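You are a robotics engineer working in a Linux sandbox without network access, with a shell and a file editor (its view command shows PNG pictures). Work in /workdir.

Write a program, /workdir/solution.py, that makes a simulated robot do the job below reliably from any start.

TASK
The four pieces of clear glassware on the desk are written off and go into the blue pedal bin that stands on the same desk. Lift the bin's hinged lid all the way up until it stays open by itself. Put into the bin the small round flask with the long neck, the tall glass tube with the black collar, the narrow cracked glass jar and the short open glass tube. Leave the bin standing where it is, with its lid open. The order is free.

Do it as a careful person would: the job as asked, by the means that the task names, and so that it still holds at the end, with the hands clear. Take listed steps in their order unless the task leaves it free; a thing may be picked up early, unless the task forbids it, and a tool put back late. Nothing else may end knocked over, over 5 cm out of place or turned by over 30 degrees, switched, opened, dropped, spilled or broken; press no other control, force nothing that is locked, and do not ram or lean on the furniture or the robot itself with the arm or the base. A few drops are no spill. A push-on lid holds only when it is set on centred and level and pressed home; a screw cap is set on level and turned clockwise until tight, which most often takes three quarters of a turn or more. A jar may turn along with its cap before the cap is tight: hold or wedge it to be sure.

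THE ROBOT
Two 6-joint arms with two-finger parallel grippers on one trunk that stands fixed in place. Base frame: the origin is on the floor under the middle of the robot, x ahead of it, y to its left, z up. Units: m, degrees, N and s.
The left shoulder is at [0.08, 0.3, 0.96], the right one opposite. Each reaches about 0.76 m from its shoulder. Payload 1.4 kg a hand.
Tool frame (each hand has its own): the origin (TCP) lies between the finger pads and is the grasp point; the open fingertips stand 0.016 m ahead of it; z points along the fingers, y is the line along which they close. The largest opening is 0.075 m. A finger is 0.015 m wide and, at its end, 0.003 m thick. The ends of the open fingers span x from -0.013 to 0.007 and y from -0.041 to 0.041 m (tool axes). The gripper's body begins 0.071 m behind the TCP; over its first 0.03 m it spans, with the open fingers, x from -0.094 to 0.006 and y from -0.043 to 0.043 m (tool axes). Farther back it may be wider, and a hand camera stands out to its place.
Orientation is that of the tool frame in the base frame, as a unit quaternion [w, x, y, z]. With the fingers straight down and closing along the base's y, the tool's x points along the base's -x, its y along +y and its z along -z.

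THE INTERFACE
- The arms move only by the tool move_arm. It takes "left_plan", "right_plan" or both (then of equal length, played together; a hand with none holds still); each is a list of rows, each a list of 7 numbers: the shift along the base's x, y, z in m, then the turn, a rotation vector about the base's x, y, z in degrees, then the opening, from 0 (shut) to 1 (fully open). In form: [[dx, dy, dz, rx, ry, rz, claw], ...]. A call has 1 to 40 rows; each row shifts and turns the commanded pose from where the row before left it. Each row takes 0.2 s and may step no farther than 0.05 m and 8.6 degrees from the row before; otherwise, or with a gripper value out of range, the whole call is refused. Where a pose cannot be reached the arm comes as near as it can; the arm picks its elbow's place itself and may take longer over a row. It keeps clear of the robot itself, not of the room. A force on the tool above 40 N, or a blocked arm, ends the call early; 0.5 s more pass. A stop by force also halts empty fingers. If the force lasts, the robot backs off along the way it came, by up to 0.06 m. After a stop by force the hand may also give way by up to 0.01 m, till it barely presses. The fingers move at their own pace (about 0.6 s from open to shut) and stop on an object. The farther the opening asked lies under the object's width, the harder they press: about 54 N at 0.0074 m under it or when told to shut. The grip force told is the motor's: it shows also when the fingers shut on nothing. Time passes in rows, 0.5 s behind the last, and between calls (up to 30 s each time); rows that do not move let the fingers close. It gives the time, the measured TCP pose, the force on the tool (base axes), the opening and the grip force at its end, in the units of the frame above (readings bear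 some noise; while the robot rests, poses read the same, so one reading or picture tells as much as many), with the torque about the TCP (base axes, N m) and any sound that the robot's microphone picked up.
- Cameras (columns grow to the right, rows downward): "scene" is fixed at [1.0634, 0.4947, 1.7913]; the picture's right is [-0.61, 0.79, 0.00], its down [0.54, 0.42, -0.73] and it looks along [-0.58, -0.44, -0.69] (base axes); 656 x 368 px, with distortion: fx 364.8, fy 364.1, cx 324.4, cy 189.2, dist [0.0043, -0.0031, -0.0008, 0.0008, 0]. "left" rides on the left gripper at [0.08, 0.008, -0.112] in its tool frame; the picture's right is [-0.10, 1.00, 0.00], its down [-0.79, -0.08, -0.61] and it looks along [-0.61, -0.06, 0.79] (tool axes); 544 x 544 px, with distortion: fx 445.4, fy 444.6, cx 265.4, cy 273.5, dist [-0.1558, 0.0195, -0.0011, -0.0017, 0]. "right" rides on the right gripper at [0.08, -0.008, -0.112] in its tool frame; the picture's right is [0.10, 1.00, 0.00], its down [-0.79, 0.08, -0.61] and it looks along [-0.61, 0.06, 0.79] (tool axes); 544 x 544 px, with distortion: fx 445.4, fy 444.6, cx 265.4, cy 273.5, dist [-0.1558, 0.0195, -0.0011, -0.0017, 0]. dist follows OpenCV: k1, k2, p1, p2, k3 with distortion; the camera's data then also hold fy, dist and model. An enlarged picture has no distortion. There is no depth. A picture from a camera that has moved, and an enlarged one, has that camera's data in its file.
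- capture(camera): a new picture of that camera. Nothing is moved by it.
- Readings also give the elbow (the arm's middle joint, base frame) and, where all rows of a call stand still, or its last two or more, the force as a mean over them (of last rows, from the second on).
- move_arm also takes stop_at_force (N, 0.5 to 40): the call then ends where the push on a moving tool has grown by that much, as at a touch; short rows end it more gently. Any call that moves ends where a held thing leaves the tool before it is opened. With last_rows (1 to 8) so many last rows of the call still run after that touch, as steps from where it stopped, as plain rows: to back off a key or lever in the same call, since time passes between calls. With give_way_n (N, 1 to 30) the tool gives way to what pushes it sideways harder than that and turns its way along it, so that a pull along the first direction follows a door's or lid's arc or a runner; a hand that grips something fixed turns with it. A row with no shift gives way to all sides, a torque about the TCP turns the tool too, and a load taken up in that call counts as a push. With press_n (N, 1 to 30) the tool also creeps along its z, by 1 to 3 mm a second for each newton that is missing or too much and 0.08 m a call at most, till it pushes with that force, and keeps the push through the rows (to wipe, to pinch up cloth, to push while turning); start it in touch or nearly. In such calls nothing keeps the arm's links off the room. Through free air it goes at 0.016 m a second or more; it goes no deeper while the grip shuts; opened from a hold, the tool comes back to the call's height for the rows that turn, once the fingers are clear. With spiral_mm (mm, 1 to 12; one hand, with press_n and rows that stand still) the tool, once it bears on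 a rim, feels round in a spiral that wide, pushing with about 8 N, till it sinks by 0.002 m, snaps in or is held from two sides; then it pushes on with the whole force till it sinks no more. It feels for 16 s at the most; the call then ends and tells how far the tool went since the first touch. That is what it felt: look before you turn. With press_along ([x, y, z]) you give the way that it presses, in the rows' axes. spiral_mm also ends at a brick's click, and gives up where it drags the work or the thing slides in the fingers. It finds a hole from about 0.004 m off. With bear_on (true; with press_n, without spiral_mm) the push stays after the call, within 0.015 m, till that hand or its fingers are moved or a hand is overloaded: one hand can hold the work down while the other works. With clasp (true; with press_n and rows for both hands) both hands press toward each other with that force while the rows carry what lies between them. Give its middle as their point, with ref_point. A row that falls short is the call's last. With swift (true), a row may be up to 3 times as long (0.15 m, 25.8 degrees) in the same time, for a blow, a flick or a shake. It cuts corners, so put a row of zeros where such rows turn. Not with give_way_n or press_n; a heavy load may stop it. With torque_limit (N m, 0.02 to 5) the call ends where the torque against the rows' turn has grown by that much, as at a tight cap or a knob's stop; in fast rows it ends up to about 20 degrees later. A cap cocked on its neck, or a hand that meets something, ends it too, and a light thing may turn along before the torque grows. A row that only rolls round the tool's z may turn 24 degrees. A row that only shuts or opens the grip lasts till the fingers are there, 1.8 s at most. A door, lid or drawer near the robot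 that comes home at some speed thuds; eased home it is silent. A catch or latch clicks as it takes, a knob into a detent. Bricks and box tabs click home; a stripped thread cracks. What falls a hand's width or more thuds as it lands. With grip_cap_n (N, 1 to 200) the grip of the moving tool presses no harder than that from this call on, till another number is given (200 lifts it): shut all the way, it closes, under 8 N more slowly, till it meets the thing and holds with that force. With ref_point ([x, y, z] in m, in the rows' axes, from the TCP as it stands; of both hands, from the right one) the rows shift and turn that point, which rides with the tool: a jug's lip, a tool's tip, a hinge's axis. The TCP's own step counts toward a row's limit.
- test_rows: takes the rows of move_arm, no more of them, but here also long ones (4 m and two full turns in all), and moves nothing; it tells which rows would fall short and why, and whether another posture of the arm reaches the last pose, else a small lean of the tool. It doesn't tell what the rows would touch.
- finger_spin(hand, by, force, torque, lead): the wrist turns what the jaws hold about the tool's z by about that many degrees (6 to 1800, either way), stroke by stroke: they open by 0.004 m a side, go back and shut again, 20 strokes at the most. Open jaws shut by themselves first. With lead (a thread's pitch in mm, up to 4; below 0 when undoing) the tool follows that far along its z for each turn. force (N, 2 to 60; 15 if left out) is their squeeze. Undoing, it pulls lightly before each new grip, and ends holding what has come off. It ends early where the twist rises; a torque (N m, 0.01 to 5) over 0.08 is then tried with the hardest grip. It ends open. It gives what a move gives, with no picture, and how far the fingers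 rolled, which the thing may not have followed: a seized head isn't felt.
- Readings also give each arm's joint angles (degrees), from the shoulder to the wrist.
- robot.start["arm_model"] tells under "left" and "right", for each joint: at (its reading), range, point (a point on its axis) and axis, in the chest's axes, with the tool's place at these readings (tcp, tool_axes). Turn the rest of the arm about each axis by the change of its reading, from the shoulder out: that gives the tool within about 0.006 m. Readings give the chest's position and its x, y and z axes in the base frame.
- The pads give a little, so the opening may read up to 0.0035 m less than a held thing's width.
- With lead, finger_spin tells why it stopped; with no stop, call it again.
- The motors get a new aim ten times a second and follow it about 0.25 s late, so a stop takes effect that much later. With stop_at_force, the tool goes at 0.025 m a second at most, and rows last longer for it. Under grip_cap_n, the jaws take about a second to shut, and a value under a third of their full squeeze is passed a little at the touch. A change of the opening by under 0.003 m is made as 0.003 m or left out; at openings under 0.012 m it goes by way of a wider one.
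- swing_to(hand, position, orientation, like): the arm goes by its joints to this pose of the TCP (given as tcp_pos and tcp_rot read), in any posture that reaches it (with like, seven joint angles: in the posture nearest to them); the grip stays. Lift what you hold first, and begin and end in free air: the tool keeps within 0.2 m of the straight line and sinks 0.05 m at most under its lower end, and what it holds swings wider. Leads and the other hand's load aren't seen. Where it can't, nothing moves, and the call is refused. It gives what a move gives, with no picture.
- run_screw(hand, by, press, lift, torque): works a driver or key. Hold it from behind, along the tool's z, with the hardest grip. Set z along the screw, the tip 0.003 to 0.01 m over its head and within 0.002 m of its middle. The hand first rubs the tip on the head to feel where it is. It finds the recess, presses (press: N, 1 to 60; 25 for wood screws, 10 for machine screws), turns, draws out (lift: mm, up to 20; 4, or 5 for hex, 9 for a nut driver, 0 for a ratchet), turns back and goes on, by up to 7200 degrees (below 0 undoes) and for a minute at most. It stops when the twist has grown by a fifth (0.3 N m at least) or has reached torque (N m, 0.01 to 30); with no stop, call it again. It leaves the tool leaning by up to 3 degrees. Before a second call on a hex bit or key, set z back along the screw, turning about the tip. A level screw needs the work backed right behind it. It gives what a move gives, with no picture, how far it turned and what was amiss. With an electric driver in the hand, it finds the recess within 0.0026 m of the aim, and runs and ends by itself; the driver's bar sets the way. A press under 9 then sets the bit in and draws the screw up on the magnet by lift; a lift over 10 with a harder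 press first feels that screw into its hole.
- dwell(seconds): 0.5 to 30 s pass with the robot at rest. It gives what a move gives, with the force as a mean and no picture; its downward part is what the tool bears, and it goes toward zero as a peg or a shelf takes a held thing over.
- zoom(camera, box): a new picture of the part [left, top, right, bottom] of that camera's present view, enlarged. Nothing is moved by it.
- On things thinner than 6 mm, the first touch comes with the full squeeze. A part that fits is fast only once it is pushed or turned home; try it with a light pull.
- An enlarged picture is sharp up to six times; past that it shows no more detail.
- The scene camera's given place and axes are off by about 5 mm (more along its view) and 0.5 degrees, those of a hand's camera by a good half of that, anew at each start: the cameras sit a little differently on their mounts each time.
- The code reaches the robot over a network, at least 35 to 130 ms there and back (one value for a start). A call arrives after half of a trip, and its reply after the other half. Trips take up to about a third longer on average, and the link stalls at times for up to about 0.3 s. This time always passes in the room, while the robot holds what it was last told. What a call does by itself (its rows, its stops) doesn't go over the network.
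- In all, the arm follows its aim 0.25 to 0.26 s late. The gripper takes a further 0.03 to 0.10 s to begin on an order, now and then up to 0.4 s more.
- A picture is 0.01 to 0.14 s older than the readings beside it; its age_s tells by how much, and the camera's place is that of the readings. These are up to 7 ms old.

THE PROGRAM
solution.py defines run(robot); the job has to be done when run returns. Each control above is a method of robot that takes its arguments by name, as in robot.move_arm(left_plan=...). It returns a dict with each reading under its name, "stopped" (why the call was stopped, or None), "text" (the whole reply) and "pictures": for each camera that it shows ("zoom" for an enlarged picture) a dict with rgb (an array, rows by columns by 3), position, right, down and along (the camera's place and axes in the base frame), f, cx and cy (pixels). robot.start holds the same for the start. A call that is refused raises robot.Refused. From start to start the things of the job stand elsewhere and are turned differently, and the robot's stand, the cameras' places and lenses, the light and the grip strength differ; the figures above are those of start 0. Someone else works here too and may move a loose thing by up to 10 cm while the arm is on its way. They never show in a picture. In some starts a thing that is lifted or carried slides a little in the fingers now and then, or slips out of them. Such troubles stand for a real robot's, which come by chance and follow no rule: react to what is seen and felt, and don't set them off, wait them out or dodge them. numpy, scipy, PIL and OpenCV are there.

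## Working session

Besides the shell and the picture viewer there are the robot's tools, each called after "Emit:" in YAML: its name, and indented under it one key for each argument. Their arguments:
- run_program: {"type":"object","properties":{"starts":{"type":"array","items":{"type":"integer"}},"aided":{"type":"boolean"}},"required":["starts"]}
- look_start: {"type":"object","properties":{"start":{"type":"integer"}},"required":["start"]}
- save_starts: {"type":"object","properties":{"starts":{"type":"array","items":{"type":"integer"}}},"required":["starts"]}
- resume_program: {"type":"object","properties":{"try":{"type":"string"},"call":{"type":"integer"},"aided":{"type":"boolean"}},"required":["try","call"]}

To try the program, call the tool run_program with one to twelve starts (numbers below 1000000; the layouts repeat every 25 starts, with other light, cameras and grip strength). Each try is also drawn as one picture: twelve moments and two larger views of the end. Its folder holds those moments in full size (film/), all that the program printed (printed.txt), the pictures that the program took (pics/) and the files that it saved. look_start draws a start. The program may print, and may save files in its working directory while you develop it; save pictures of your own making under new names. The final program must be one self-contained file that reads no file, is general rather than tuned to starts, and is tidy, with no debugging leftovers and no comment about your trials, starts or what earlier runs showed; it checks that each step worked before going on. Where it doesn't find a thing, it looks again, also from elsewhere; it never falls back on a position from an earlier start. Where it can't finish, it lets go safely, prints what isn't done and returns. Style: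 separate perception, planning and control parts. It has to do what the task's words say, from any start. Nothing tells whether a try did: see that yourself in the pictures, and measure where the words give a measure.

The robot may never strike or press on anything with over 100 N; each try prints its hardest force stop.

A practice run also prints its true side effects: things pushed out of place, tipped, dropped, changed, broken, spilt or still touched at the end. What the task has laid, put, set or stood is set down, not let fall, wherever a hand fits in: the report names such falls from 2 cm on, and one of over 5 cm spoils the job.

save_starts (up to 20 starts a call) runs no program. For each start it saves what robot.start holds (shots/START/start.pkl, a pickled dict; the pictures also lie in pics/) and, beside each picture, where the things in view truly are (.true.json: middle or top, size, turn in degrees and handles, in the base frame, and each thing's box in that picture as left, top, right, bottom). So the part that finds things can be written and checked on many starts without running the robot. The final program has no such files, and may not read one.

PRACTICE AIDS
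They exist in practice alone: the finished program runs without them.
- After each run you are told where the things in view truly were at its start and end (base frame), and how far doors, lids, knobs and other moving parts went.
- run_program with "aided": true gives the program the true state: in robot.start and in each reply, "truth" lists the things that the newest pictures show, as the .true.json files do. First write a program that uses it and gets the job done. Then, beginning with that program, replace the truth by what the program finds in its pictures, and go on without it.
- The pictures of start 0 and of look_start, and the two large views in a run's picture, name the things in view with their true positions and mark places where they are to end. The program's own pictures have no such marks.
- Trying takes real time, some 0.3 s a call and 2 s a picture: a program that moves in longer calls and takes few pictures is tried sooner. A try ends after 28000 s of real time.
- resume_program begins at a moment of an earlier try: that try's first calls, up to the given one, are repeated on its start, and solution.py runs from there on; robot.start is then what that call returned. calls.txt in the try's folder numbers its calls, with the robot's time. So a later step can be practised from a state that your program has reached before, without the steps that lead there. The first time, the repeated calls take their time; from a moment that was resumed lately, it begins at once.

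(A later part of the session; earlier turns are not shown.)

```bash
cd /workdir; cat dev/p1.py
```

```text
# ----------------------------------------------------------------------------
# Perception: pictures and outlines
# ----------------------------------------------------------------------------

class View:
    """A picture with its camera, and the colour channels that outlines are sought in."""

    def __init__(self, picture):
        self.rgb = np.asarray(picture["rgb"], np.float32)
        self.place = np.array(picture["position"], float)
        self.axes = Rotation.from_matrix(
            np.column_stack([picture[key] for key in ("right", "down", "along")])).as_matrix()
        self.focal = np.array([picture["f"], picture.get("fy") or picture["f"]])
        self.centre = np.array([picture["cx"], picture["cy"]])
        self.distortion = np.zeros(5) if picture.get("dist") is None else picture["dist"]
        self.hidden = np.zeros(self.rgb.shape[:2], np.uint8)
        self.channels = {}

    def move(self, shift, turn=np.eye(3)):
        self.place, self.axes = turn @ self.place + shift, turn @ self.axes

    def project(self, points):
        local = (points - self.place) @ self.axes
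        depth = np.maximum(local[..., 2], 0.01)
        x, y = (np.clip(local[..., i] / depth, -1.3, 1.3) for i in (0, 1))
        k1, k2, p1, p2, k3 = self.distortion
        r = x * x + y * y
        gain = 1 + r * (k1 + r * (k2 + r * k3)) + 2 * p1 * y + 2 * p2 * x
        return stack(x * gain + p2 * r, y * gain + p1 * r) * self.focal + self.centre

    def pixel_size(self, points):
        return norm(points - self.place) / self.focal[0]

    def shows(self, points):
        return np.isfinite(self.sample("shade", 1, points))

    def hide(self, centres, radii):
        """Ignore the part of the picture that the hull of these balls covers."""
        circle = ring(12)[:, :2] @ self.axes[:, :2].T
        pixels = self.project(centres[:, None] + (radii[:, None, None] + 0.002) * circle)
        cv2.fillConvexPoly(self.hidden, cv2.convexHull(pixels.reshape(-1, 2).astype(np.int32)), 1)

    def channel(self, name, blur):
        """`blue` marks the bin, `tint` the greenish glass and `shade` what is dark."""
        blur = max(round(2 * blur) / 2, 0.8)
        if (name, blur) not in self.channels:
            smooth = cv2.GaussianBlur(self.rgb, (0, 0), blur)
            if name == "blue":
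                pixels = self.rgb[::4, ::4].reshape(-1, 3)
                white = np.median(pixels[pixels[:, 0] >= np.percentile(pixels[:, 0], 85)], axis=0)
                image = smooth @ ([-0.5, -0.5, 1.0] / (white + 1))
            elif name == "tint":
                image = np.log(smooth + 8) @ [-0.45, 1.0, -0.55]
            else:
                image = -np.log(smooth.max(2) + 8)
            self.channels[name, blur] = np.where(self.hidden, np.nan, image).astype(np.float32)
        return self.channels[name, blur]

    def sample(self, name, blur, points):
        """Channel values at these points; NaN where they are out of sight."""
        pixels = self.project(points).astype(np.float32)
        values = cv2.remap(self.channel(name, blur), pixels.reshape(-1, pixels.shape[-2], 2), None,
                           cv2.INTER_LINEAR, borderMode=cv2.BORDER_CONSTANT, borderValue=np.nan)
        return values.reshape(pixels.shape[:-1])

    def step(self, name, width, points, inward):
        """Rise of a channel across edges, over `width` pixels to either side."""
        reach = width * self.pixel_size(points)[..., None] * inward
        return (self.sample(name, 0.6 * width, points + reach)
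                - self.sample(name, 0.6 * width, points - reach))

    def nearest_step(self, name, least, points, inward):
        """Where a channel rises most near these edge points; NaN where it rises by under `least`."""
        offsets = np.linspace(-6, 6, 49)[:, None] * self.pixel_size(points)
        line = points + offsets[..., None] * inward
        rise = self.step(name, 1.2, line, inward)
        peak = np.nan_to_num(rise).argmax(0)
        sound = (rise.max(0) > least) & (peak > 0) & (peak < len(line) - 1)
        return np.where(sound[:, None], line[peak, np.arange(len(points))], np.nan)

    def ridge(self, name, width, points, across):
        """How far a channel stands out along lines, above both of their sides."""
        reach = width * self.pixel_size(points)[..., None] * across
        on, left, right = (self.sample(name, 0.4 * width, points + s * reach) for s in (0, -1, 1))
        return on - np.maximum(left, right)


def ring(count):
    angles = np.linspace(0, 2 * np.pi, count, endpoint=False)
    return stack(np.cos(angles), np.sin(angles), 0.0)


def facing(eye, foot, axis):
    """Unit vectors across an axis, towards and beside the eye; the eye's distance and height."""
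    height = np.einsum("...i,...i", eye - foot, axis)[..., None]
    toward = eye - foot - height * axis
    distance = norm(toward)[..., None]
    return toward / distance, np.cross(axis, toward / distance), distance, height


def silhouette(eye, foot, axis, heights, radii, slopes=0.0):
    """Points on both flanks of a solid of revolution, with their inward directions."""
    toward, beside, distance, level = facing(eye, foot, axis)
    cosine = np.clip((radii + slopes * (level - heights)) / distance, -1, 1)[..., None]
    toward, beside, foot, axis = (v[..., None, :] for v in (toward, beside, foot, axis))
    outward = np.stack([cosine * toward + s * np.sqrt(1 - cosine ** 2) * beside for s in (-1, 1)])
    points = foot + heights[:, None] * axis + radii[:, None] * outward
    inward = unit(np.multiply(slopes, np.ones_like(radii))[:, None] * axis - outward)
    return np.concatenate(points, -2), np.concatenate(inward, -2)


def arc(eye, foot, axis, height, radius, angles):
    """Points on a circle about an axis (angle 0 is nearest the eye), with directions across it."""
    toward, beside, _, _ = facing(eye, foot, axis)
    cosine, sine = np.cos(angles)[:, None], np.sin(angles)[:, None]
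    toward, beside = toward[..., None, :], beside[..., None, :]
    points = (foot + height * axis)[..., None, :] + radius * (cosine * toward + sine * beside)
    return points, unit(np.cross(points - eye, cosine * beside - sine * toward))


def backing(rise, full, limit=np.inf):
    """How well measured rises bear out an outline, from -1 to 1; 0 where nothing is seen."""
    return np.nan_to_num(np.clip(rise / full, -1, 1) * (np.abs(rise) < limit))


# ----------------------------------------------------------------------------
# Perception: glassware
# ----------------------------------------------------------------------------

def glass_score(view, kind, foot, axis, width):
    """Agreement of the picture with such pieces: tinted flanks, two bright rims, the collar."""
    heights = np.linspace(0.06, 0.97, 12) * kind.length
    slopes = (kind.radius(heights + 0.002) - kind.radius(heights - 0.002)) / 0.004
    flank = silhouette(view.place, foot, axis, heights, kind.radius(heights), slopes)
    flanks = backing(view.step("tint", width, *flank), 0.03, 0.14)
    if kind.collar:
        on_collar = np.tile((heights > kind.collar[0]) & (heights < kind.collar[1]), 2)
        dark = view.step("shade", width, *(part[..., on_collar, :] for part in flank))
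        flanks[..., on_collar] = 1.5 * backing(dark, 0.4)
    angles = np.linspace(0, 2 * np.pi, 16, endpoint=False)
    rims = [backing(view.ridge("tint", 1.6 * width, *arc(view.place, foot, axis, *rim, angles)), 0.025)
            for rim in kind.rims]
    return 0.5 * flanks.mean(-1) + 0.25 * (rims[0] + rims[1]).mean(-1)


def fit_piece(view, guess, spread, tilt):
    """The piece near `guess` that fits the picture best, and its score.

    `spread` is the doubt about its place along x, y and z, `tilt` that about its axis.
    """
    kind, pixel = guess.kind, view.pixel_size(guess.middle)
    sideways = np.linalg.svd(guess.axis[None])[2][1:]
    doubt = np.array([*spread, *np.radians([tilt, tilt])])

    def poses(p):
        axis = unit(guess.axis + p[..., 3:] @ sideways)
        return guess.middle + p[..., :3] - kind.length / 2 * axis, axis

    best, scatter = np.zeros(5), doubt
    for width, first in ((0.004 / pixel, 1200), (max(0.0014 / pixel, 1.5), 200)):
        best, _ = minimise(lambda p: 0.008 * np.square(p / doubt).sum(1)
                           - glass_score(view, kind, *poses(p), width),
                           best, scatter, size=90, rounds=12, first=first)
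        scatter = np.minimum(doubt, [0.002, 0.002, 0.002, 0.02, 0.02])
    return Piece(kind, *poses(best)), glass_score(view, kind, *poses(best[None]), width)[0]


def find_standing(view, kinds, low, high, desk):
    """Scored candidates for pieces that stand on the desk between the corners `low` and `high`."""
    x, y = np.meshgrid(np.arange(low[0], high[0], 0.005), np.arange(low[1], high[1], 0.005))
    feet = stack(x.ravel(), y.ravel(), desk)
    feet = feet[view.shows(feet + 0.05 * UP)]
    found = []
    for kind in kinds if len(feet) else ():
        scores = glass_score(view, kind, feet, UP, 0.004 / view.pixel_size(feet.mean(0)))
        for _ in range(3):
            foot = feet[scores.argmax()]
            if scores.max() > 0.22:
                found.append(fit_piece(view, Piece(kind, foot), (0.005, 0.005, 0.003), 0.5))
            scores[norm(feet - foot) < 0.025] = -1.0
    return found


def distinct(candidates, least):
    """The best-scored pieces, no two of one kind or in one place."""
    chosen = {}
    for piece, score in sorted(candidates, key=lambda pair: -pair[1]):
        if score >= least and piece.kind not in chosen and all(
                norm(piece.middle - other.middle) > 0.04 for other in chosen.values()):
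            chosen[piece.kind] = piece
    return chosen


# ----------------------------------------------------------------------------
# Perception: the bin
# ----------------------------------------------------------------------------

def body_outline(eye, foot, axis):
    """The edges of the bin's blue body (flanks, band, plinth), with directions into the blue."""
    heights = np.linspace(0.04, BAND_FOOT - 0.01, 20)
    angles = np.linspace(-0.85, 0.85, 20) * np.arccos(BODY_RADIUS / facing(eye, foot, axis)[2].min())
    flanks = silhouette(eye, foot, axis, heights, np.full(len(heights), BODY_RADIUS))
    band, down = arc(eye, foot, axis, BAND_FOOT, BODY_RADIUS + 0.0005, angles)
    plinth, under = arc(eye, foot, axis, PLINTH_TOP, BODY_RADIUS + 0.0005, angles)
    return np.concatenate([flanks[0], band, plinth], -2), np.concatenate([flanks[1], down, -under], -2)


def body_score(view, foot, axis, width, full=0.15):
    """Agreement of the picture with the bin's body: blue flanks, and dark rings at both ends."""
    points, inward = body_outline(view.place, foot, axis)
    edges = backing(view.step("blue", width, points, inward), full)
    edges[..., 40:] *= view.step("shade", width, points[..., 40:, :], inward[..., 40:, :]) < 0.2
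    return edges.mean(-1)


def fit_bin_foot(view, desk):
    """Where the bin stands on the desk, and the score of that fit."""
    x, y = np.meshgrid(np.arange(0.45, 0.9, 0.005), np.arange(-0.6, 0.6, 0.005))
    feet = stack(x.ravel(), y.ravel(), desk)
    feet = feet[norm((feet - view.place)[:, :2]) > 0.3]
    wall = arc(view.place, feet, UP, 0.3, BODY_RADIUS, np.linspace(-1, 1, 7))[0]
    feet = feet[np.argsort(-backing(view.sample("blue", 2.0, wall), 0.25).mean(1))[:3000]]
    best, cost = minimise(lambda p: -body_score(view, stack(*p.T, desk), UP, 1.2, full=0.3),
                          feet[body_score(view, feet, UP, 1.6).argmax(), :2], [0.003, 0.003],
                          size=48, rounds=8)
    return np.array([*best, desk]), -cost


def lid_score(view, foot, headings, angles, width):
    """Agreement of the picture with the lid's blue outline and the black tab, pedal and hinge."""
    def placed(local):
        return foot + apply(turn_about(2, headings), local)

    shell = np.vstack([radius * ring(32) + [0.0, -BIN_RADIUS, height] for radius, height in LID_RINGS])
    lid, compass = placed(lid_to_bin(shell, angles)), ring(24)[:, :2]
    edge = np.take_along_axis(lid, (view.project(lid) @ compass.T).argmax(1)[..., None], 1)
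    score = backing(view.step("blue", width, edge, -compass @ view.axes[:, :2].T), 0.3).mean(1)
    across = np.array([-0.06, -0.03, -0.015, 0.0, 0.015, 0.03, 0.06])
    for black_part in (lid_to_bin(stack(across, 0.01 - TAB_END, 0.005), angles),
                       stack(across, -0.155, 0.035),
                       stack(across, np.sqrt(0.127 ** 2 - across ** 2), BAND_FOOT - 0.008)):
        shade = view.sample("shade", 1.0, placed(black_part))
        contrast = shade[:, 1:-1] - np.maximum(shade[:, :1], shade[:, -1:])
        score += 0.12 * np.maximum(backing(contrast, 0.6).mean(1), 0)
    return score


def fit_lid(views, bin_):
    """The bin with the heading and lid angle that the pictures show, and the score of that fit."""
    def cost(p, reach):
        scores = [lid_score(view, bin_.foot, p[:, :1], p[:, 1:], reach / view.pixel_size(bin_.foot + HINGE))
                  for view in views]
        return 0.003 * np.abs(p[:, 0] - bin_.heading) - sum(scores)

    headings, angles = np.meshgrid(bin_.heading + np.arange(-40, 41, 5), np.arange(0, 100, 2.5))
    grid = stack(headings.ravel(), angles.ravel())
    best, value = minimise(lambda p: cost(p, 0.004), grid[cost(grid, 0.008).argmin()], [3, 2],
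                           size=48, rounds=8)
    return replace(bin_, heading=best[0], lid=float(np.clip(best[1], 0, LID_STOP))), -value


# The outline of an open finger as its hand's camera sees it, in millimetres: the far edge of
# the pad as (x, z), and the outer edge of the front face as (y from the pad, z).
PAD_EDGE = np.array([(-4.6, 15), (-9.2, 10), (-17.3, 1), (-24.9, -11), (-32.6, -24), (-42.3, -37)])
OUTER_EDGE = np.array([(3.4, 15), (4.5, 9), (5.8, 2), (7.3, -8), (10.9, -18), (14.9, -27), (19.8, -39)])


def mount_error(view, tcp, axes, opening):
    """How far a hand camera sits from its stated place (tool axes), from where its fingers show."""
    points, inward = [], []
    for side in (-1, 1):
        pad = stack(PAD_EDGE[:, 0], 0.0, PAD_EDGE[:, 1]), side
        outer = stack(5.0, side * OUTER_EDGE[:, 0], OUTER_EDGE[:, 1]), -side
        for corners, sign in (pad, outer):
            corners = corners / 1000 + [0.0, side * opening / 2 - 0.0005, 0.0]
            across = unit(np.cross(corners[1:] - CAMERA_PLACE, np.diff(corners, axis=0)))
            across *= sign * np.sign(across[:, 1:2])
            points += [corners[:-1] + share * np.diff(corners, axis=0) for share in (0.25, 0.75)]
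            inward += [across, across]
    points, inward = np.vstack(points), np.vstack(inward) @ axes.T

    def score(errors, width):
        edges = tcp + (points - errors[:, None]) @ axes.T
        return backing(view.step("shade", width, edges, inward), 1.5).mean(1)

    best = np.zeros(3)
    for width, spread in ((5.0, 0.003), (1.5, 0.001)):
        best, _ = minimise(lambda errors: 200 * np.square(errors).sum(1) - score(errors, width),
                           best, np.full(3, spread), size=60, rounds=10, first=400)
    return best


def reading_error(hand, q, offsets):
    """Shift and turn that take the tool's pose as read at `q` to its true pose."""
    (read, read_axes), (tcp, axes) = tool_pose(hand, q), tool_pose(hand, q + offsets)
    turn = axes @ read_axes.T
    return tcp - turn @ read, turn


class Calibration:
    """Kalman filter for the offsets of both arms' joint readings and for the bin's foot."""
    JOINT_DOUBT = (0.7, 0.6, 0.8, 2.0, 1.5, 3.0)
    DRIFT = 0.25                # of each offset from one posture to the next
    FOOT = np.arange(12, 15)

    def __init__(self):
        self.mean = np.append(np.zeros(14), DESK_Z)
        self.covariance = np.diag(np.square(2 * self.JOINT_DOUBT + (0.0, 0.0, 0.002)))

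    @staticmethod
    def joints_of(hand):
        return 6 * HANDS.index(hand) + np.arange(6)

    @property
    def foot(self):
        return self.mean[self.FOOT]

    def offsets(self, hand):
        return self.mean[self.joints_of(hand)]

    def place_bin(self, foot, doubt):
        self.mean[self.FOOT] = foot
        self.covariance[self.FOOT[:2], self.FOOT[:2]] += doubt ** 2

    def observe(self, view, hand, q, lid_open):
        """Take in a hand camera's uncorrected view of the bin; False if it does not show it."""
        used = np.concatenate([self.joints_of(hand), self.FOOT])
        self.covariance[used[:6], used[:6]] += self.DRIFT ** 2
        prior, doubt = self.mean[used], self.covariance[np.ix_(used, used)]

        def bin_as_read(states):
            shift, turn = reading_error(hand, q, states[..., :6])
            back = np.swapaxes(turn, -1, -2)
            return apply(back, states[..., 6:] - shift), back[..., 2]

        root = np.linalg.cholesky(doubt + np.diag(np.square([0.3] * 6 + [0.003] * 3)))
        best, spread = np.zeros(9), 1.0
        for width in (7.0, 3.0):
            best, _ = minimise(lambda z: 0.006 * np.square(z).sum(1)
                               - body_score(view, *bin_as_read(prior + z @ root.T), width),
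                               best, np.full(9, spread), size=90, rounds=12, first=600)
            spread = 0.25
        state, nudges = prior + root @ best, np.diag(0.01 * np.sqrt(np.diag(doubt)))
        for _ in range(3):
            points, inward = body_outline(view.place, *bin_as_read(np.vstack([state, state + nudges])))
            edges = view.nearest_step("blue", 0.05, points[0], inward[0])
            misses = np.einsum("...i,...i", edges - points, inward) / view.pixel_size(points)
            found = np.abs(misses[0]) < 4
            slopes = ((misses[0] - misses[1:]) / np.diag(nudges)[:, None]).T[found]
            noise = np.diag(9 + 9 * misses[0, found] ** 2)
            gain = self.covariance[:, used] @ slopes.T @ np.linalg.inv(slopes @ doubt @ slopes.T + noise)
            mean = self.mean + gain @ (misses[0, found] + slopes @ (state - prior))
            state = mean[used]
        self.dbg = found.sum(), (np.abs(misses[0]) < 1.5).sum(), view.shows(points[0]).sum(), misses[0]
        close = np.abs(misses[0]) < 2
        if close.sum() < max(15, 0.5 * view.shows(points[0]).sum()):
            return False
        self.mean, self.covariance = mean, self.covariance - gain @ slopes @ self.covariance[used]
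        return True
```

```bash
cd /workdir; cat dev/p1b.py dev/p3.py dev/p3_old.py
```

```text
# ----------------------------------------------------------------------------
# Perception: the robot's cameras
# ----------------------------------------------------------------------------

def read_pose(reading, hand):
    w, x, y, z = reading[hand + "_tcp_rot"]
    return np.array(reading[hand + "_tcp_pos"]), Rotation.from_quat([x, y, z, w]).as_matrix()


class Eyes:
    """Takes pictures, and keeps the estimate of the bin and of the cameras' errors."""

    def __init__(self, robot):
        self.robot = robot
        start = robot.start
        self.mounts = {hand: mount_error(View(start["pictures"][hand]), *read_pose(start, hand),
                                         start[hand + "_opening"]) for hand in HANDS}
        self.calibration = Calibration()
        self.scene = None           # the latest picture of the scene camera
        self.scene_foot = None      # the bin's foot as that camera places it
        self.heading = self.lid = 0.0

    @property
    def bin(self):
        return Bin(self.calibration.foot, self.heading, self.lid)

    def take(self, camera):
        return View(self.robot.capture(camera=camera)["pictures"][camera])

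    def watch_bin(self, other_views=()):
        """Follow the bin and its lid in the scene camera; gives how far the bin has moved."""
        view = self.take("scene")
        foot, score = fit_bin_foot(view, DESK_Z)
        if score < 0.15:
            raise Failed("the scene camera does not show the bin")
        moved = 0.0 if self.scene_foot is None else norm(foot - self.scene_foot)
        if self.scene_foot is None:
            self.calibration.place_bin(foot, 0.012)
            self.scene_foot = foot
        elif moved > 0.0025:
            self.calibration.place_bin(self.bin.foot + foot - self.scene_foot, 0.001 + 0.05 * moved)
            self.scene_foot = foot
        view.move(self.bin.foot - foot)
        self.scene = view
        seen, score = fit_lid([view, *other_views], self.bin)
        if score > 0.2:
            self.heading, self.lid = seen.heading, seen.lid
        return moved

    def raw_view(self, arm):
        """The hand camera's picture, placed by the arm's readings, with the hand masked out."""
        view, (tcp, axes) = self.take(arm.hand), read_pose(arm.reading, arm.hand)
        view.move(axes @ self.mounts[arm.hand])
        balls = arm.body.tool_balls()[:2 * len(FINGER_BALLS)]
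        for finger in (balls[0::2], balls[1::2]):
            view.hide(tcp + finger[:, :3] @ axes.T, finger[:, 3] - 0.002)
        view.hidden[int(0.76 * len(view.hidden)):] = 1
        return view

    def corrected(self, view, arm):
        view.move(*reading_error(arm.hand, arm.read_joints, self.calibration.offsets(arm.hand)))
        return view

    def hand_view(self, arm):
        return self.corrected(self.raw_view(arm), arm)

    def sight_bin(self, arm):
        """Refine the calibration from this hand's view of the bin; gives the view, or None."""
        view = self.raw_view(arm)
        if self.calibration.observe(view, arm.hand, arm.read_joints, self.lid > 80):
            return self.corrected(view, arm)
        return None

    def overview(self, low, high):
        """The scene camera's picture, enlarged round the box between two corners."""
        corners = stack(*np.meshgrid(*zip(low, high))).reshape(-1, 3)
        pixels = np.clip(self.scene.project(corners), 0, self.scene.rgb.shape[1::-1])
        box = [int(edge) for edge in (*pixels.min(0), *pixels.max(0))]
        if min(box[2] - box[0], box[3] - box[1]) < 20:
            return self.scene
        view = View(self.robot.zoom(camera="scene", box=box)["pictures"]["zoom"])
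        view.move(self.bin.foot - self.scene_foot)
        return view


# ----------------------------------------------------------------------------
# Control: one arm
# ----------------------------------------------------------------------------

FREE_STEP, NEAR_STEP, TOUCH_STEP = 0.03, 0.014, 0.008   # metres a row
GRIP_FORCE = 30.0


class Arm:
    """Moves one arm through true poses, making up for the errors of its readings."""

    def __init__(self, robot, hand, calibration):
        self.robot, self.hand, self.calibration = robot, hand, calibration
        self.reading = robot.start
        self.command = read_pose(self.reading, hand)
        self.claw = min(self.opening / MAX_OPENING, 1.0)
        self.load = None

    @property
    def read_joints(self):
        return joints_for(self.hand, *read_pose(self.reading, self.hand))

    @property
    def joints(self):
        return self.read_joints + self.calibration.offsets(self.hand)

    @property
    def pose(self):
        return tool_pose(self.hand, self.joints)

    @property
    def opening(self):
        return self.reading[self.hand + "_opening"]

    @property
    def body(self):
        return Body(self.hand, self.opening, self.load)

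    def send(self, rows, **options):
        for first in range(0, len(rows), 40):
            plan = [[*map(float, row), float(self.claw)] for row in rows[first:first + 40]]
            self.reading = self.robot.move_arm(**{self.hand + "_plan": plan}, **options)
            if self.reading["stopped"]:
                self.command = read_pose(self.reading, self.hand)
                raise Failed(f"the {self.hand} arm stopped: {self.reading['stopped']}")

    def follow(self, path, step, exact=False):
        """Pass through these postures at `step` a row, easing in and out.

        An `exact` move keeps the lead that the command has over the soft arm.
        """
        places, turns = tool_pose(self.hand, path - self.calibration.offsets(self.hand))
        if exact:
            place, axes = read_pose(self.reading, self.hand)
            places, turns = places + self.command[0] - place, self.command[1] @ axes.T @ turns
        places = np.vstack([self.command[0], places])
        turns = Rotation.from_matrix(np.concatenate([self.command[1][None], turns]))
        swings = (turns[1:] * turns[:-1].inv()).as_rotvec(degrees=True)
        rows = np.maximum(norm(np.diff(places, axis=0)) / step, norm(swings) / (200 * step))
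        progress = np.concatenate([[0], np.cumsum(rows + 1e-6)])
        count = int(progress[-1]) + 3
        pace = np.minimum(np.minimum(np.arange(count), np.arange(count)[::-1]) + 1, 3)
        marks = np.concatenate([[0], np.cumsum(pace) / pace.sum()]) * progress[-1]
        places = np.column_stack([np.interp(marks, progress, column) for column in places.T])
        turns = Slerp(progress, turns)(marks)
        self.command = places[-1], turns[-1].as_matrix()
        self.send(np.hstack([np.diff(places, axis=0),
                             (turns[1:] * turns[:-1].inv()).as_rotvec(degrees=True)]))

    def travel(self, world, goal):
        """Go to a posture by a planned path."""
        self.follow(plan_path(world, self.body, self.joints, goal)[1:], FREE_STEP)
        if norm(self.pose[0] - tool_pose(self.hand, goal)[0]) > 0.035:
            raise Failed(f"the {self.hand} arm did not arrive")

    def slide(self, tcp, axes=None, step=NEAR_STEP, exact=True):
        """Go straight to a pose."""
        axes = self.pose[1] if axes is None else axes
        self.follow(joints_for(self.hand, tcp[None], axes[None]), step, exact)

    def set_opening(self, opening):
        self.claw = float(np.clip(opening / MAX_OPENING, 0, 1))
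        self.send(np.zeros((6, 6)), grip_cap_n=GRIP_FORCE)
# ----------------------------------------------------------------------------
# Control
# ----------------------------------------------------------------------------

FREE_STEP, NEAR_STEP, TOUCH_STEP = 0.03, 0.014, 0.008   # metres a row
GRIP_FORCE = 25.0


class Arm:
    """Sends one arm along poses and keeps track of the pose last commanded."""

    def __init__(self, robot, hand):
        self.robot, self.hand = robot, hand
        self.reading = robot.start
        self.aim = self.pose
        self.claw = min(self.opening / MAX_OPENING, 1.0)
        self.load = None

    @property
    def pose(self):
        w, x, y, z = self.reading[self.hand + "_tcp_rot"]
        return (np.array(self.reading[self.hand + "_tcp_pos"]),
                Rotation.from_quat([x, y, z, w]).as_matrix())

    @property
    def opening(self):
        return self.reading[self.hand + "_opening"]

    @property
    def joints(self):
        return joints_for(self.hand, *self.aim)

    @property
    def body(self):
        return Body(self.hand, self.opening, self.load)

    def send(self, rows, **options):
        for first in range(0, len(rows), 40):
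            plan = [[*map(float, row), float(self.claw)] for row in rows[first:first + 40]]
            self.reading = self.robot.move_arm(**{self.hand + "_plan": plan}, **options)
            if self.reading["stopped"]:
                self.aim = self.pose
                raise Failed(f"the {self.hand} arm stopped: {self.reading['stopped']}")

    def follow(self, places, turns, step):
        """Pass through these poses at `step` a row, easing in and out."""
        places = np.vstack([self.aim[0], places])
        turns = Rotation.from_matrix(np.concatenate([self.aim[1][None], turns]))
        swings = (turns[1:] * turns[:-1].inv()).as_rotvec(degrees=True)
        rows = np.maximum(norm(np.diff(places, axis=0)) / step, norm(swings) / (200 * step))
        progress = np.concatenate([[0], np.cumsum(rows + 1e-6)])
        count = int(progress[-1]) + 3
        pace = np.minimum(np.minimum(np.arange(count), np.arange(count)[::-1]) + 1, 3)
        marks = np.concatenate([[0], np.cumsum(pace) / pace.sum()]) * progress[-1]
        places = np.column_stack([np.interp(marks, progress, column) for column in places.T])
        turns = Slerp(progress, turns)(marks)
        self.send(np.hstack([np.diff(places, axis=0),
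                             (turns[1:] * turns[:-1].inv()).as_rotvec(degrees=True)]))
        self.aim = places[-1], turns[-1].as_matrix()

    def follow_joints(self, path, step):
        self.follow(*tool_pose(self.hand, path), step)
        if norm(self.pose[0] - self.aim[0]) > 0.035:
            self.aim = self.pose
            raise Failed(f"the {self.hand} arm did not arrive")

    def travel(self, world, goal):
        if np.abs(goal - self.joints).max() > 0.5:
            self.follow_joints(plan_path(world, self.body, self.joints, goal), FREE_STEP)

    def slide(self, tcp, axes=None, step=NEAR_STEP):
        self.follow(tcp[None], (self.aim[1] if axes is None else axes)[None], step)

    def settle(self, tcp, within=0.004):
        """Make up for what the soft joints leave of a move to `tcp`."""
        for _ in range(2):
            error = tcp - self.pose[0]
            if norm(error) > within:
                self.slide(self.aim[0] + 0.8 * error * min(1, 0.015 / norm(error)), step=TOUCH_STEP)

    def set_opening(self, opening):
        self.claw = float(np.clip(opening / MAX_OPENING, 0, 1))
        self.send(np.zeros((6, 6)), grip_cap_n=GRIP_FORCE)


class Job:
    def __init__(self, robot):
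        self.robot = robot
        self.eyes = Eyes(robot)
        self.arms = {hand: Arm(robot, hand) for hand in HANDS}
        self.bin = None
        self.pieces = {}
        self.binned = set()
        # From the scene camera's places to where each arm's readings meet them.
        self.offsets = {}

    def world(self, hand):
        idle = self.arms[HANDS[1 - HANDS.index(hand)]]
        world = World(self.bin, tuple(self.pieces.values()), arm_rods(idle.hand, idle.joints))
        return world.shifted(self.offsets.get(hand, np.zeros(3)))

    def unfold(self):
        """Draw both hands back from the desk and up."""
        for arm in self.arms.values():
            arm.follow_joints(np.linspace(arm.joints, PARKED, 30), FREE_STEP)

    def park(self, hand):
        self.arms[hand].travel(self.world(hand), PARKED)

    def survey(self):
        self.bin = self.eyes.find_bin(self.bin)
        wanted = [kind for kind in KINDS if kind not in self.binned]
        self.pieces.update({p.kind: p for p in self.eyes.find_pieces(self.bin, wanted)})

    def sight_bin(self, hand):
        """Measure the bin from where this hand is now."""
        seen = self.eyes.bin_from(hand, self.arms[hand].pose[0], self.world(hand).bin)
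        self.offsets[hand] = seen.foot - self.bin.foot
        return seen

    def inspect_bin(self, hand):
        arm, world = self.arms[hand], self.world(hand)
        target = world.bin.to_base(np.array([0.0, 0.0, BIN_HEIGHT]))
        arm.travel(world, plan_view(world, arm.body, target, 0.36, bearing(hand, target), 5))
        return self.sight_bin(hand)

    def open_lid(self):
        strokes = [plan_lid_stroke(self.world(hand), hand) for hand in HANDS]
        stroke = min(filter(None, strokes), key=lambda s: s.cost)
        hand, arm = stroke.hand, self.arms[stroke.hand]
        arm.set_opening(0.0)
        self.inspect_bin(hand)
        stroke = plan_lid_stroke(self.world(hand), hand)
        arm.travel(self.world(hand), joints_for(hand, *stroke.ready_pose(self.world(hand).bin, 0.06)))
        bin_ = self.sight_bin(hand)
        arm.slide(*stroke.ready_pose(bin_, 0.025))
        bin_ = self.sight_bin(hand)
        tcp, axes = stroke.ready_pose(bin_, 0.0)
        arm.slide(tcp, axes, TOUCH_STEP)
        arm.settle(tcp)
        self.sight_bin(hand)
        marks = [0, 10, 25, 50, 75, 88, LID_STOP + 2]
        for start, end in zip(marks, marks[1:]):
            arm.follow(*stroke.pose(bin_, np.linspace(start, end, 12)), TOUCH_STEP)
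            self.bin = self.eyes.find_bin(self.bin)
            print('lid', end, self.bin.lid, ((arm.pose[0] - arm.aim[0]) * 1000).round(), self.bin.foot, self.bin.heading)
        arm.slide(arm.aim[0] - 0.06 * bin_.to_base(np.array([0.5, 1.0, 0.0])) + 0.06 * bin_.foot)
        self.bin = self.eyes.find_bin(self.bin)
        self.inspect_bin(hand)
        self.park(hand)

    def choose(self):
        options = []
        for kind in self.pieces:
            for hand in HANDS:
                world = self.world(hand)
                piece = next(p for p in world.pieces if p.kind is kind)
                grasp = plan_grasp(world, hand, piece)
                if grasp:
                    options.append((grasp.cost, kind, hand))
        return min(options, key=lambda o: o[0])[1:]

    def bin_piece(self, kind, hand):
        arm = self.arms[hand]
        if hand not in self.offsets:
            self.inspect_bin(hand)
        world = self.world(hand)
        piece = next(p for p in world.pieces if p.kind is kind)
        grasp = plan_grasp(world, hand, piece)
        arm.set_opening(MAX_OPENING)
        yaw = np.degrees(np.arctan2(grasp.axes[1, 2], grasp.axes[0, 2]))
        arm.travel(world, plan_view(world, arm.body, piece.middle, 0.31, yaw, 25))
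        piece = self.eyes.piece_from(hand, arm.pose[0], piece, world)
        back = retreat_direction(grasp.axes)
        arm.travel(world, joints_for(hand, grasp.tcp(piece) + STAND_OFF * back, grasp.axes))
        piece = self.eyes.piece_from(hand, arm.pose[0], piece, world)
        arm.slide(grasp.tcp(piece) + 0.035 * back)
        piece = self.eyes.piece_from(hand, arm.pose[0], piece, world)
        arm.slide(grasp.tcp(piece), step=TOUCH_STEP)
        arm.settle(grasp.tcp(piece))
        piece = self.eyes.piece_from(hand, arm.pose[0], piece, world)
        arm.set_opening(0.0)
        print(kind.name, hand, 'grip', arm.opening, arm.reading[hand + '_grasp_force'])
        arm.load = held(piece, *arm.pose)
        del self.pieces[kind]
        arm.slide(arm.aim[0] + LIFT * UP)
        self.eyes.piece_from(hand, arm.pose[0], piece, world)
        world = self.world(hand)
        delivery = plan_delivery(world, arm.body)
        arm.travel(world, delivery.way_in[0])
        self.eyes.piece_from(hand, arm.pose[0], piece, world)
        arm.follow_joints(delivery.way_in, NEAR_STEP)
        self.sight_bin(hand)
        arm.set_opening(arm.opening + 0.025)
        print('released', arm.reading.get('heard'), ((arm.pose[0] - arm.aim[0]) * 1000).round())
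        arm.load = None
        self.binned.add(kind)
        self.park(hand)

    def run(self):
        self.unfold()
        self.survey()
        self.open_lid()
        while self.pieces:
            self.survey()
            self.bin_piece(*self.choose())


def run(robot):
    Job(robot).run()
```

```bash
cd /workdir; sed -n 1,330p dev/p2.py
```

```text
# ----------------------------------------------------------------------------
# Planning: kinematics and collision model
# ----------------------------------------------------------------------------

UPPER_ARM, FOREARM, WRIST_LINK = 0.264, 0.2523, 0.074
SHOULDER_OFFSET = 0.02
ELBOW_BEND = 13.8
WRIST_TO_TCP = np.array([0.044, 0.0, 0.1663])
FINGERTIP = np.array([-0.002, 0.0, 0.008])
# Working ranges, kept inside the joints' ends and away from singular postures.
JOINT_LOW = np.array([-85.0, -60.0, 22.0, -84.0, -75.0, -115.0])
JOINT_HIGH = np.array([85.0, 100.0, 160.0, 84.0, 75.0, 115.0])
PARKED = np.array([0.0, -28.0, 118.0, 55.0, 0.0, 0.0])

# Balls (x, y, z, radius) along the edges of each part, in that part's frame.
# A finger's y counts from its pad.
FINGER_BALLS = np.array(
    [(0.001, -0.001, 0.011, 0.005), (-0.006, -0.001, 0.010, 0.005),
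     (0.001, 0.001, -0.008, 0.005), (-0.018, 0.001, -0.011, 0.005),
     (0.001, 0.006, -0.027, 0.005), (-0.036, 0.007, -0.031, 0.005),
     (0.000, 0.014, -0.046, 0.006), (-0.058, 0.014, -0.049, 0.006)]
    + [(x, 0.021, -0.064, 0.006) for x in (0.0, -0.029, -0.059, -0.088)])
PALM_BALLS = np.array(
    [(x, y, -0.086, 0.012) for x in (-0.004, -0.031, -0.057, -0.084) for y in (-0.033, 0.033)]
    + [(-0.004, 0.0, -0.086, 0.012), (-0.084, 0.0, -0.086, 0.012), (-0.082, 0.0, -0.112, 0.014)]
    + [(-0.044, 0.0, z, 0.03) for z in (-0.115, -0.135, -0.155, -0.175)]
    + [(x, 0.0, -0.124 + x / 14, 0.008) for x in (0.005, 0.025, 0.045, 0.063)]
    + [(0.085, 0.0, -0.118, 0.017)])
WRIST_BALLS = np.array([(0, 0, 0, 0.034), (0, 0, 0.02, 0.029), (0, 0, 0.04, 0.029),
                        (-0.062, 0, 0.074, 0.038)])
FOREARM_BALLS = np.array([(-0.06 * (1 - z / FOREARM), 0, z, 0.035)
                          for z in (0.04, 0.09, 0.13, 0.16, 0.185, 0.205, 0.22, 0.235)]
                         + [(0, 0, 0, 0.045)])
TIP_BALLS = 8               # the first balls of a hand: the ends of both fingers


def other_hand(hand):
    return HANDS[1 - HANDS.index(hand)]


def arm_base(hand):
    return np.array([0.06, 0.3 if hand == "left" else -0.3, 0.96])


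def attitude(yaw, pitch, roll=0.0):
    """Tool axes: fingers towards `yaw`, `pitch` below level, rolled about themselves."""
    return turn_about(2, yaw) @ turn_about(1, 90.0 + np.asarray(pitch)) @ turn_about(2, roll)


def bearing(hand, point):
    offset = point - arm_base(hand)
    return np.degrees(np.arctan2(offset[..., 1], offset[..., 0]))


def link_frames(hand, q):
    """Origins and axes of the upper arm, forearm, wrist link and tool."""
    swing = turn_about(2, q[..., 0])
    upper = swing @ turn_about(1, q[..., 1])
    fore = swing @ turn_about(1, q[..., 1] + q[..., 2] - ELBOW_BEND)
    link = swing @ turn_about(1, q[..., 1] + q[..., 2] + q[..., 3])
    tool = link @ turn_about(0, q[..., 4]) @ turn_about(2, q[..., 5])
    shoulder = arm_base(hand) + SHOULDER_OFFSET * swing[..., 0]
    elbow = shoulder + UPPER_ARM * upper[..., 2]
    wrist = elbow + FOREARM * fore[..., 2]
    tcp = wrist + WRIST_LINK * link[..., 2] + tool @ WRIST_TO_TCP
    return (shoulder, upper), (elbow, fore), (wrist, link), (tcp, tool)


def tool_pose(hand, q):
    return link_frames(hand, q)[-1]


def joints_for(hand, tcp, axes):
    """Joint angles for tool poses; a pose too far away gives an elbow beyond its range."""
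    centre = tcp - axes @ WRIST_TO_TCP - arm_base(hand)
    swing = np.degrees(np.arctan2(centre[..., 1], centre[..., 0]))
    rest = turn_about(2, -swing) @ axes
    lean = np.arctan2(rest[..., 0, 2], rest[..., 2, 2]) % (2 * np.pi)
    side = np.arcsin(np.clip(-rest[..., 1, 2], -1, 1))
    roll = np.arctan2(rest[..., 1, 0], rest[..., 1, 1])
    out = np.hypot(centre[..., 0], centre[..., 1]) - SHOULDER_OFFSET - WRIST_LINK * np.sin(lean)
    up = centre[..., 2] - WRIST_LINK * np.cos(lean)
    cosine = (out ** 2 + up ** 2 - UPPER_ARM ** 2 - FOREARM ** 2) / (2 * UPPER_ARM * FOREARM)
    bend = np.arccos(np.clip(cosine, -1, 1)) - np.maximum(cosine - 1, 0)
    shoulder = np.arctan2(out, up) - np.arctan2(FOREARM * np.sin(bend),
                                                UPPER_ARM + FOREARM * np.cos(bend))
    elbow = bend + np.radians(ELBOW_BEND)
    return stack(swing, *np.degrees(np.broadcast_arrays(
        shoulder, elbow, lean - shoulder - elbow, side, roll)))


def overreach(q, spare=0.0):
    """Degrees by which postures lie outside the working ranges less `spare`."""
    return np.maximum(np.maximum(JOINT_LOW + spare - q, q - JOINT_HIGH + spare), 0).sum(-1)


@dataclass(frozen=True, eq=False)
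class Body:
    """An arm with its finger opening and the piece that it holds (in the tool frame)."""
    hand: str
    opening: float = MAX_OPENING
    load: Piece = None

    def tool_balls(self):
        fingers = np.repeat(FINGER_BALLS, 2, axis=0)
        fingers[:, 1] = (fingers[:, 1] + self.opening / 2) * np.resize([1, -1], len(fingers))
        parts = [fingers, PALM_BALLS]
        if self.load is not None:
            parts.append(np.column_stack(self.load.spheres()))
        return np.vstack(parts)

    def balls(self, q):
        """Centres (..., n, 3) and radii (n) of the balls that cover it; the tool's come first."""
        _, elbow, wrist, tool = link_frames(self.hand, q)
        groups = (tool, self.tool_balls()), (wrist, WRIST_BALLS), (elbow, FOREARM_BALLS)
        centres = [origin[..., None, :] + balls[:, :3] @ np.swapaxes(axes, -1, -2)
                   for (origin, axes), balls in groups]
        return np.concatenate(centres, -2), np.concatenate([b[:, 3] for _, b in groups])


def corner_gap(*excesses):
    """Signed distance to a convex solid, from the distances beyond each of its faces."""
    outside = np.sqrt(sum(np.maximum(e, 0) ** 2 for e in excesses))
    return outside + np.minimum(np.maximum.reduce(np.broadcast_arrays(*excesses)), 0)


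def box_gap(points, low, high):
    return corner_gap(*(np.maximum(low[i] - points[..., i], points[..., i] - high[i])
                        for i in range(3)))


def rod_gap(points, start, end, radius):
    line = end - start
    offset = points - start
    share = np.clip(np.einsum("...i,...i", offset, line) / norm(line) ** 2, 0, 1)
    return norm(offset - share[..., None] * line) - radius


def piece_gap(points, piece):
    offset = points - piece.foot
    height = offset @ piece.axis
    out = np.sqrt(np.maximum(norm(offset) ** 2 - height ** 2, 0))
    length = piece.kind.length
    gap = corner_gap(out - piece.kind.radius(length), np.abs(height - length / 2) - length / 2)
    belly, radius = max(piece.kind.profile, key=lambda ring: ring[1])
    return np.minimum(gap, np.hypot(out, height - belly) - radius - 0.002) if belly else gap


def bin_gap(points, bin_):
    """Distance to the bin's wall, hinge and pedal."""
    local = bin_.to_local(points)
    out = np.hypot(local[..., 0], local[..., 1])
    wall = corner_gap(np.maximum(out - BIN_RADIUS, MOUTH_RADIUS - out), local[..., 2] - BIN_HEIGHT)
    hinge = box_gap(local, (-0.045, 0.112, 0.31), (0.045, 0.135, 0.365))
    pedal = box_gap(local, (-0.043, -0.178, 0.0), (0.043, -0.12, 0.048))
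    return np.minimum(wall, np.minimum(hinge, pedal))


def lid_gap(points, bin_, angle):
    """Distance to the lid with its tab; `angle` broadcasts against the points."""
    x, y, z = np.moveaxis(bin_.to_local(points) - HINGE, -1, 0)
    sine, cosine = np.sin(np.radians(angle)), np.cos(np.radians(angle))
    along, above = z * sine - y * cosine, z * cosine + y * sine
    out = np.hypot(x, along - LID_RADIUS)
    disc = corner_gap(out - LID_RADIUS, np.abs(above - 0.006) - 0.009)
    dome = corner_gap(out - 0.1, np.abs(above - 0.018) - 0.018)
    tab = corner_gap(np.abs(x) - 0.04, np.abs(along - TAB_END + 0.02) - 0.02,
                     np.abs(above - 0.003) - 0.005)
    return np.minimum(disc, np.minimum(dome, tab))


@dataclass(frozen=True, eq=False)
class World:
    """What an arm has to keep clear of."""
    bin: Bin
    pieces: tuple
    idle_arm: tuple         # (start, end, radius) rods

    @property
    def desk(self):
        return self.bin.foot[2]

    def without(self, kind):
        return replace(self, pieces=tuple(p for p in self.pieces if p.kind is not kind))

    def desk_gap(self, points):
        return corner_gap(0.42 - points[..., 0], points[..., 2] - self.desk)

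    def fixed_gap(self, points):
        """Distance to the robot's trunk, its idle arm and the bounds of the workplace."""
        x, y, z = np.moveaxis(points, -1, 0)
        sides = [0.0] + [piece.middle[1] for piece in self.pieces]
        gaps = [corner_gap(x - 0.14, z - 0.895), np.hypot(x, y) - 0.035, 0.89 - x,
                max(0.5, max(sides) + 0.25) - y, y - min(-0.7, min(sides) - 0.25)]
        return np.minimum.reduce(gaps + [rod_gap(points, *rod) for rod in self.idle_arm])

    def things_gap(self, points):
        return np.minimum.reduce([bin_gap(points, self.bin), self.fixed_gap(points)]
                                 + [piece_gap(points, piece) for piece in self.pieces])

    def gap(self, points):
        return np.minimum.reduce([self.things_gap(points), self.desk_gap(points),
                                  lid_gap(points, self.bin, self.bin.lid)])


def arm_rods(body, q):
    """Coarse rods (start, end, radius) round an arm, without its load."""
    (shoulder, _), (elbow, fore), (wrist, link), (tcp, axes) = link_frames(body.hand, q)
    rods = [(shoulder, elbow, 0.055), (elbow + fore @ [-0.04, 0.0, 0.0], wrist, 0.055),
            (wrist, wrist + link @ [-0.05, 0.0, 0.074], 0.045)]
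    for start, end, radius in (((0.0, 0.0, 0.0), (-0.035, 0.0, -0.055), body.opening / 2 + 0.014),
                               ((-0.07, 0.0, -0.085), (-0.018, 0.0, -0.085), 0.048),
                               ((-0.044, 0.0, -0.11), (-0.044, 0.0, -0.19), 0.04),
                               ((0.0, 0.0, -0.124), (0.085, 0.0, -0.118), 0.02)):
        rods.append((tcp + axes @ start, tcp + axes @ end, radius))
    return tuple(rods)


def self_gap(body, q, centres, radii):
    """Distance from the tool and its load to the arm's own foot and upper arm."""
    (shoulder, _), (elbow, _), _, _ = link_frames(body.hand, q)
    count = len(body.tool_balls())
    gaps = rod_gap(centres[..., :count, :], shoulder[..., None, :], elbow[..., None, :], 0.045)
    return (gaps - radii[:count]).min(-1)


def clearance(world, body, q):
    centres, radii = body.balls(q)
    return np.minimum((world.gap(centres) - radii).min(-1), self_gap(body, q, centres, radii))


def lack(value, wanted):
    """Squared shortfall, in centimetres."""
    return (100 * np.maximum(wanted - value, 0)) ** 2


# ----------------------------------------------------------------------------
# Planning: free moves, views and the lid's arc
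# ----------------------------------------------------------------------------

ROOMY, TIGHT = 0.05, 0.02   # wanted and least clearance of a free move
CAMERA_PLACE = np.array([0.08, 0.0, -0.112])
CAMERA_DIP = 20.0           # from the fingers to the clear part of the picture


def plan_path(world, body, start, goal):
    """A smooth joint path that keeps clear, and keeps a load over the desk where it can."""
    ends = clearance(world, body, np.array([start, goal]))
    least = min(TIGHT, ends.min() - 0.004)
    allowed = overreach(np.array([start, goal])).max() + 2.0

    def paths(bends, count):
        t = np.linspace(0, 1, count)[:, None]
        waves = np.sin(np.pi * t * [1, 2, 3])
        return start + t * (goal - start) + waves @ bends.reshape(-1, 3, 6)

    def cost(bends):
        q = paths(bends, 22)
        tcp, axes = tool_pose(body.hand, q)
        steps = norm(np.diff(tcp, axis=1)) + 0.002 * norm(np.diff(q, axis=1))
        from_start = np.pad(np.cumsum(steps, axis=1), ((0, 0), (1, 0)))
        wanted = np.minimum(ROOMY, np.minimum(ends[0] + 0.3 * from_start,
                                              ends[1] + 0.3 * (from_start[:, -1:] - from_start)))
        trouble = lack(clearance(world, body, q), wanted) + 0.3 * overreach(q) ** 2
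        if body.load is not None:
            load_x = (tcp + axes @ body.load.middle)[..., 0]
            trouble += 0.03 * lack(load_x, min(load_x[0, 0], load_x[0, -1]))
        return 60 * (steps ** 2).sum(1) + 2 * trouble.mean(1) + trouble.max(1)

    found = []
    for scale in (0.5, 1.0, 1.5):
        spread = scale * np.outer([1.0, 0.4, 0.2], [15, 20, 25, 25, 15, 10]).ravel()
        bends, value = minimise(cost, np.zeros(18), spread, size=72, rounds=16, first=200)
        path = paths(bends, 120)[0]
        gap = clearance(world, body, path).min()
        if gap >= least and overreach(path).max() <= allowed:
            found.append((value, path))
            if gap >= min(0.8 * ROOMY, ends.min() - 0.004):
                break
    if not found:
        raise Failed(f"no clear path for the {body.hand} arm")
    return min(found, key=lambda pair: pair[0])[1]


def plan_view(world, body, target, distance, yaw, dip, roll=0.0):
    """A posture whose hand camera has `target` in clear view, from about this direction."""
    def postures(p):
        sight = attitude(p[:, 0], p[:, 1], p[:, 3])
        axes = sight @ turn_about(1, CAMERA_DIP)
        camera = target - p[:, 2:3] * sight[..., 2]
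        return joints_for(body.hand, camera - axes @ CAMERA_PLACE, axes), camera

    def cost(p):
        q, camera = postures(p)
        line = np.linspace(camera, target, 9, axis=1)[:, :6]
        hidden = np.minimum(bin_gap(line, world.bin), lid_gap(line, world.bin, world.bin.lid))
        return (lack(clearance(world, body, q), ROOMY + 0.015) + overreach(q, 8) ** 2
                + lack(hidden.min(1), 0.03) + (np.square((p - wish) / tolerance)).sum(1))

    wish, tolerance = np.array([yaw, dip, distance, roll]), np.array([20, 12, 0.04, 15])
    best, _ = minimise(cost, wish, tolerance, first=400)
    q = postures(best[None])[0][0]
    if overreach(q) > 0 or clearance(world, body, q) < 0.035:
        raise Failed(f"no place from which the {body.hand} hand can look")
    return q


@dataclass(frozen=True, eq=False)
class LidStroke:
    """Shut fingertips go under the lid's tab and push the lid round its hinge."""
    hand: str
    shape: np.ndarray       # yaw, pitch and roll at the start, halfway and the end; last contact
    cost: float = 0.0

    def pose(self, bin_, angle):
        tcp, axes = stroke_poses(self.shape[None], bin_, np.atleast_1d(angle).astype(float))
        return (tcp[0], axes[0]) if np.ndim(angle) else (tcp[0, 0], axes[0, 0])

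    def ready_pose(self, bin_, away):
        tcp, axes = ready_poses(self.shape[None], bin_, away)
        return tcp[0], axes[0]


def stroke_poses(shapes, bin_, angles):
    t = np.clip(angles / LID_STOP, 0, 1)[:, None]
    blend = np.hstack([(1 - t) * (1 - 2 * t), 4 * t * (1 - t), t * (2 * t - 1)])
    yaw, pitch, roll = np.moveaxis(blend @ shapes[:, :9].reshape(-1, 3, 3), -1, 0)
    axes = attitude(yaw + bin_.heading, pitch, roll)
    along = np.interp(angles, [5, 20], [2 * BIN_RADIUS + 0.004, 2 * BIN_RADIUS - 0.012])
    slide = np.interp(angles, [25, 85], [0.0, 1.0])
```

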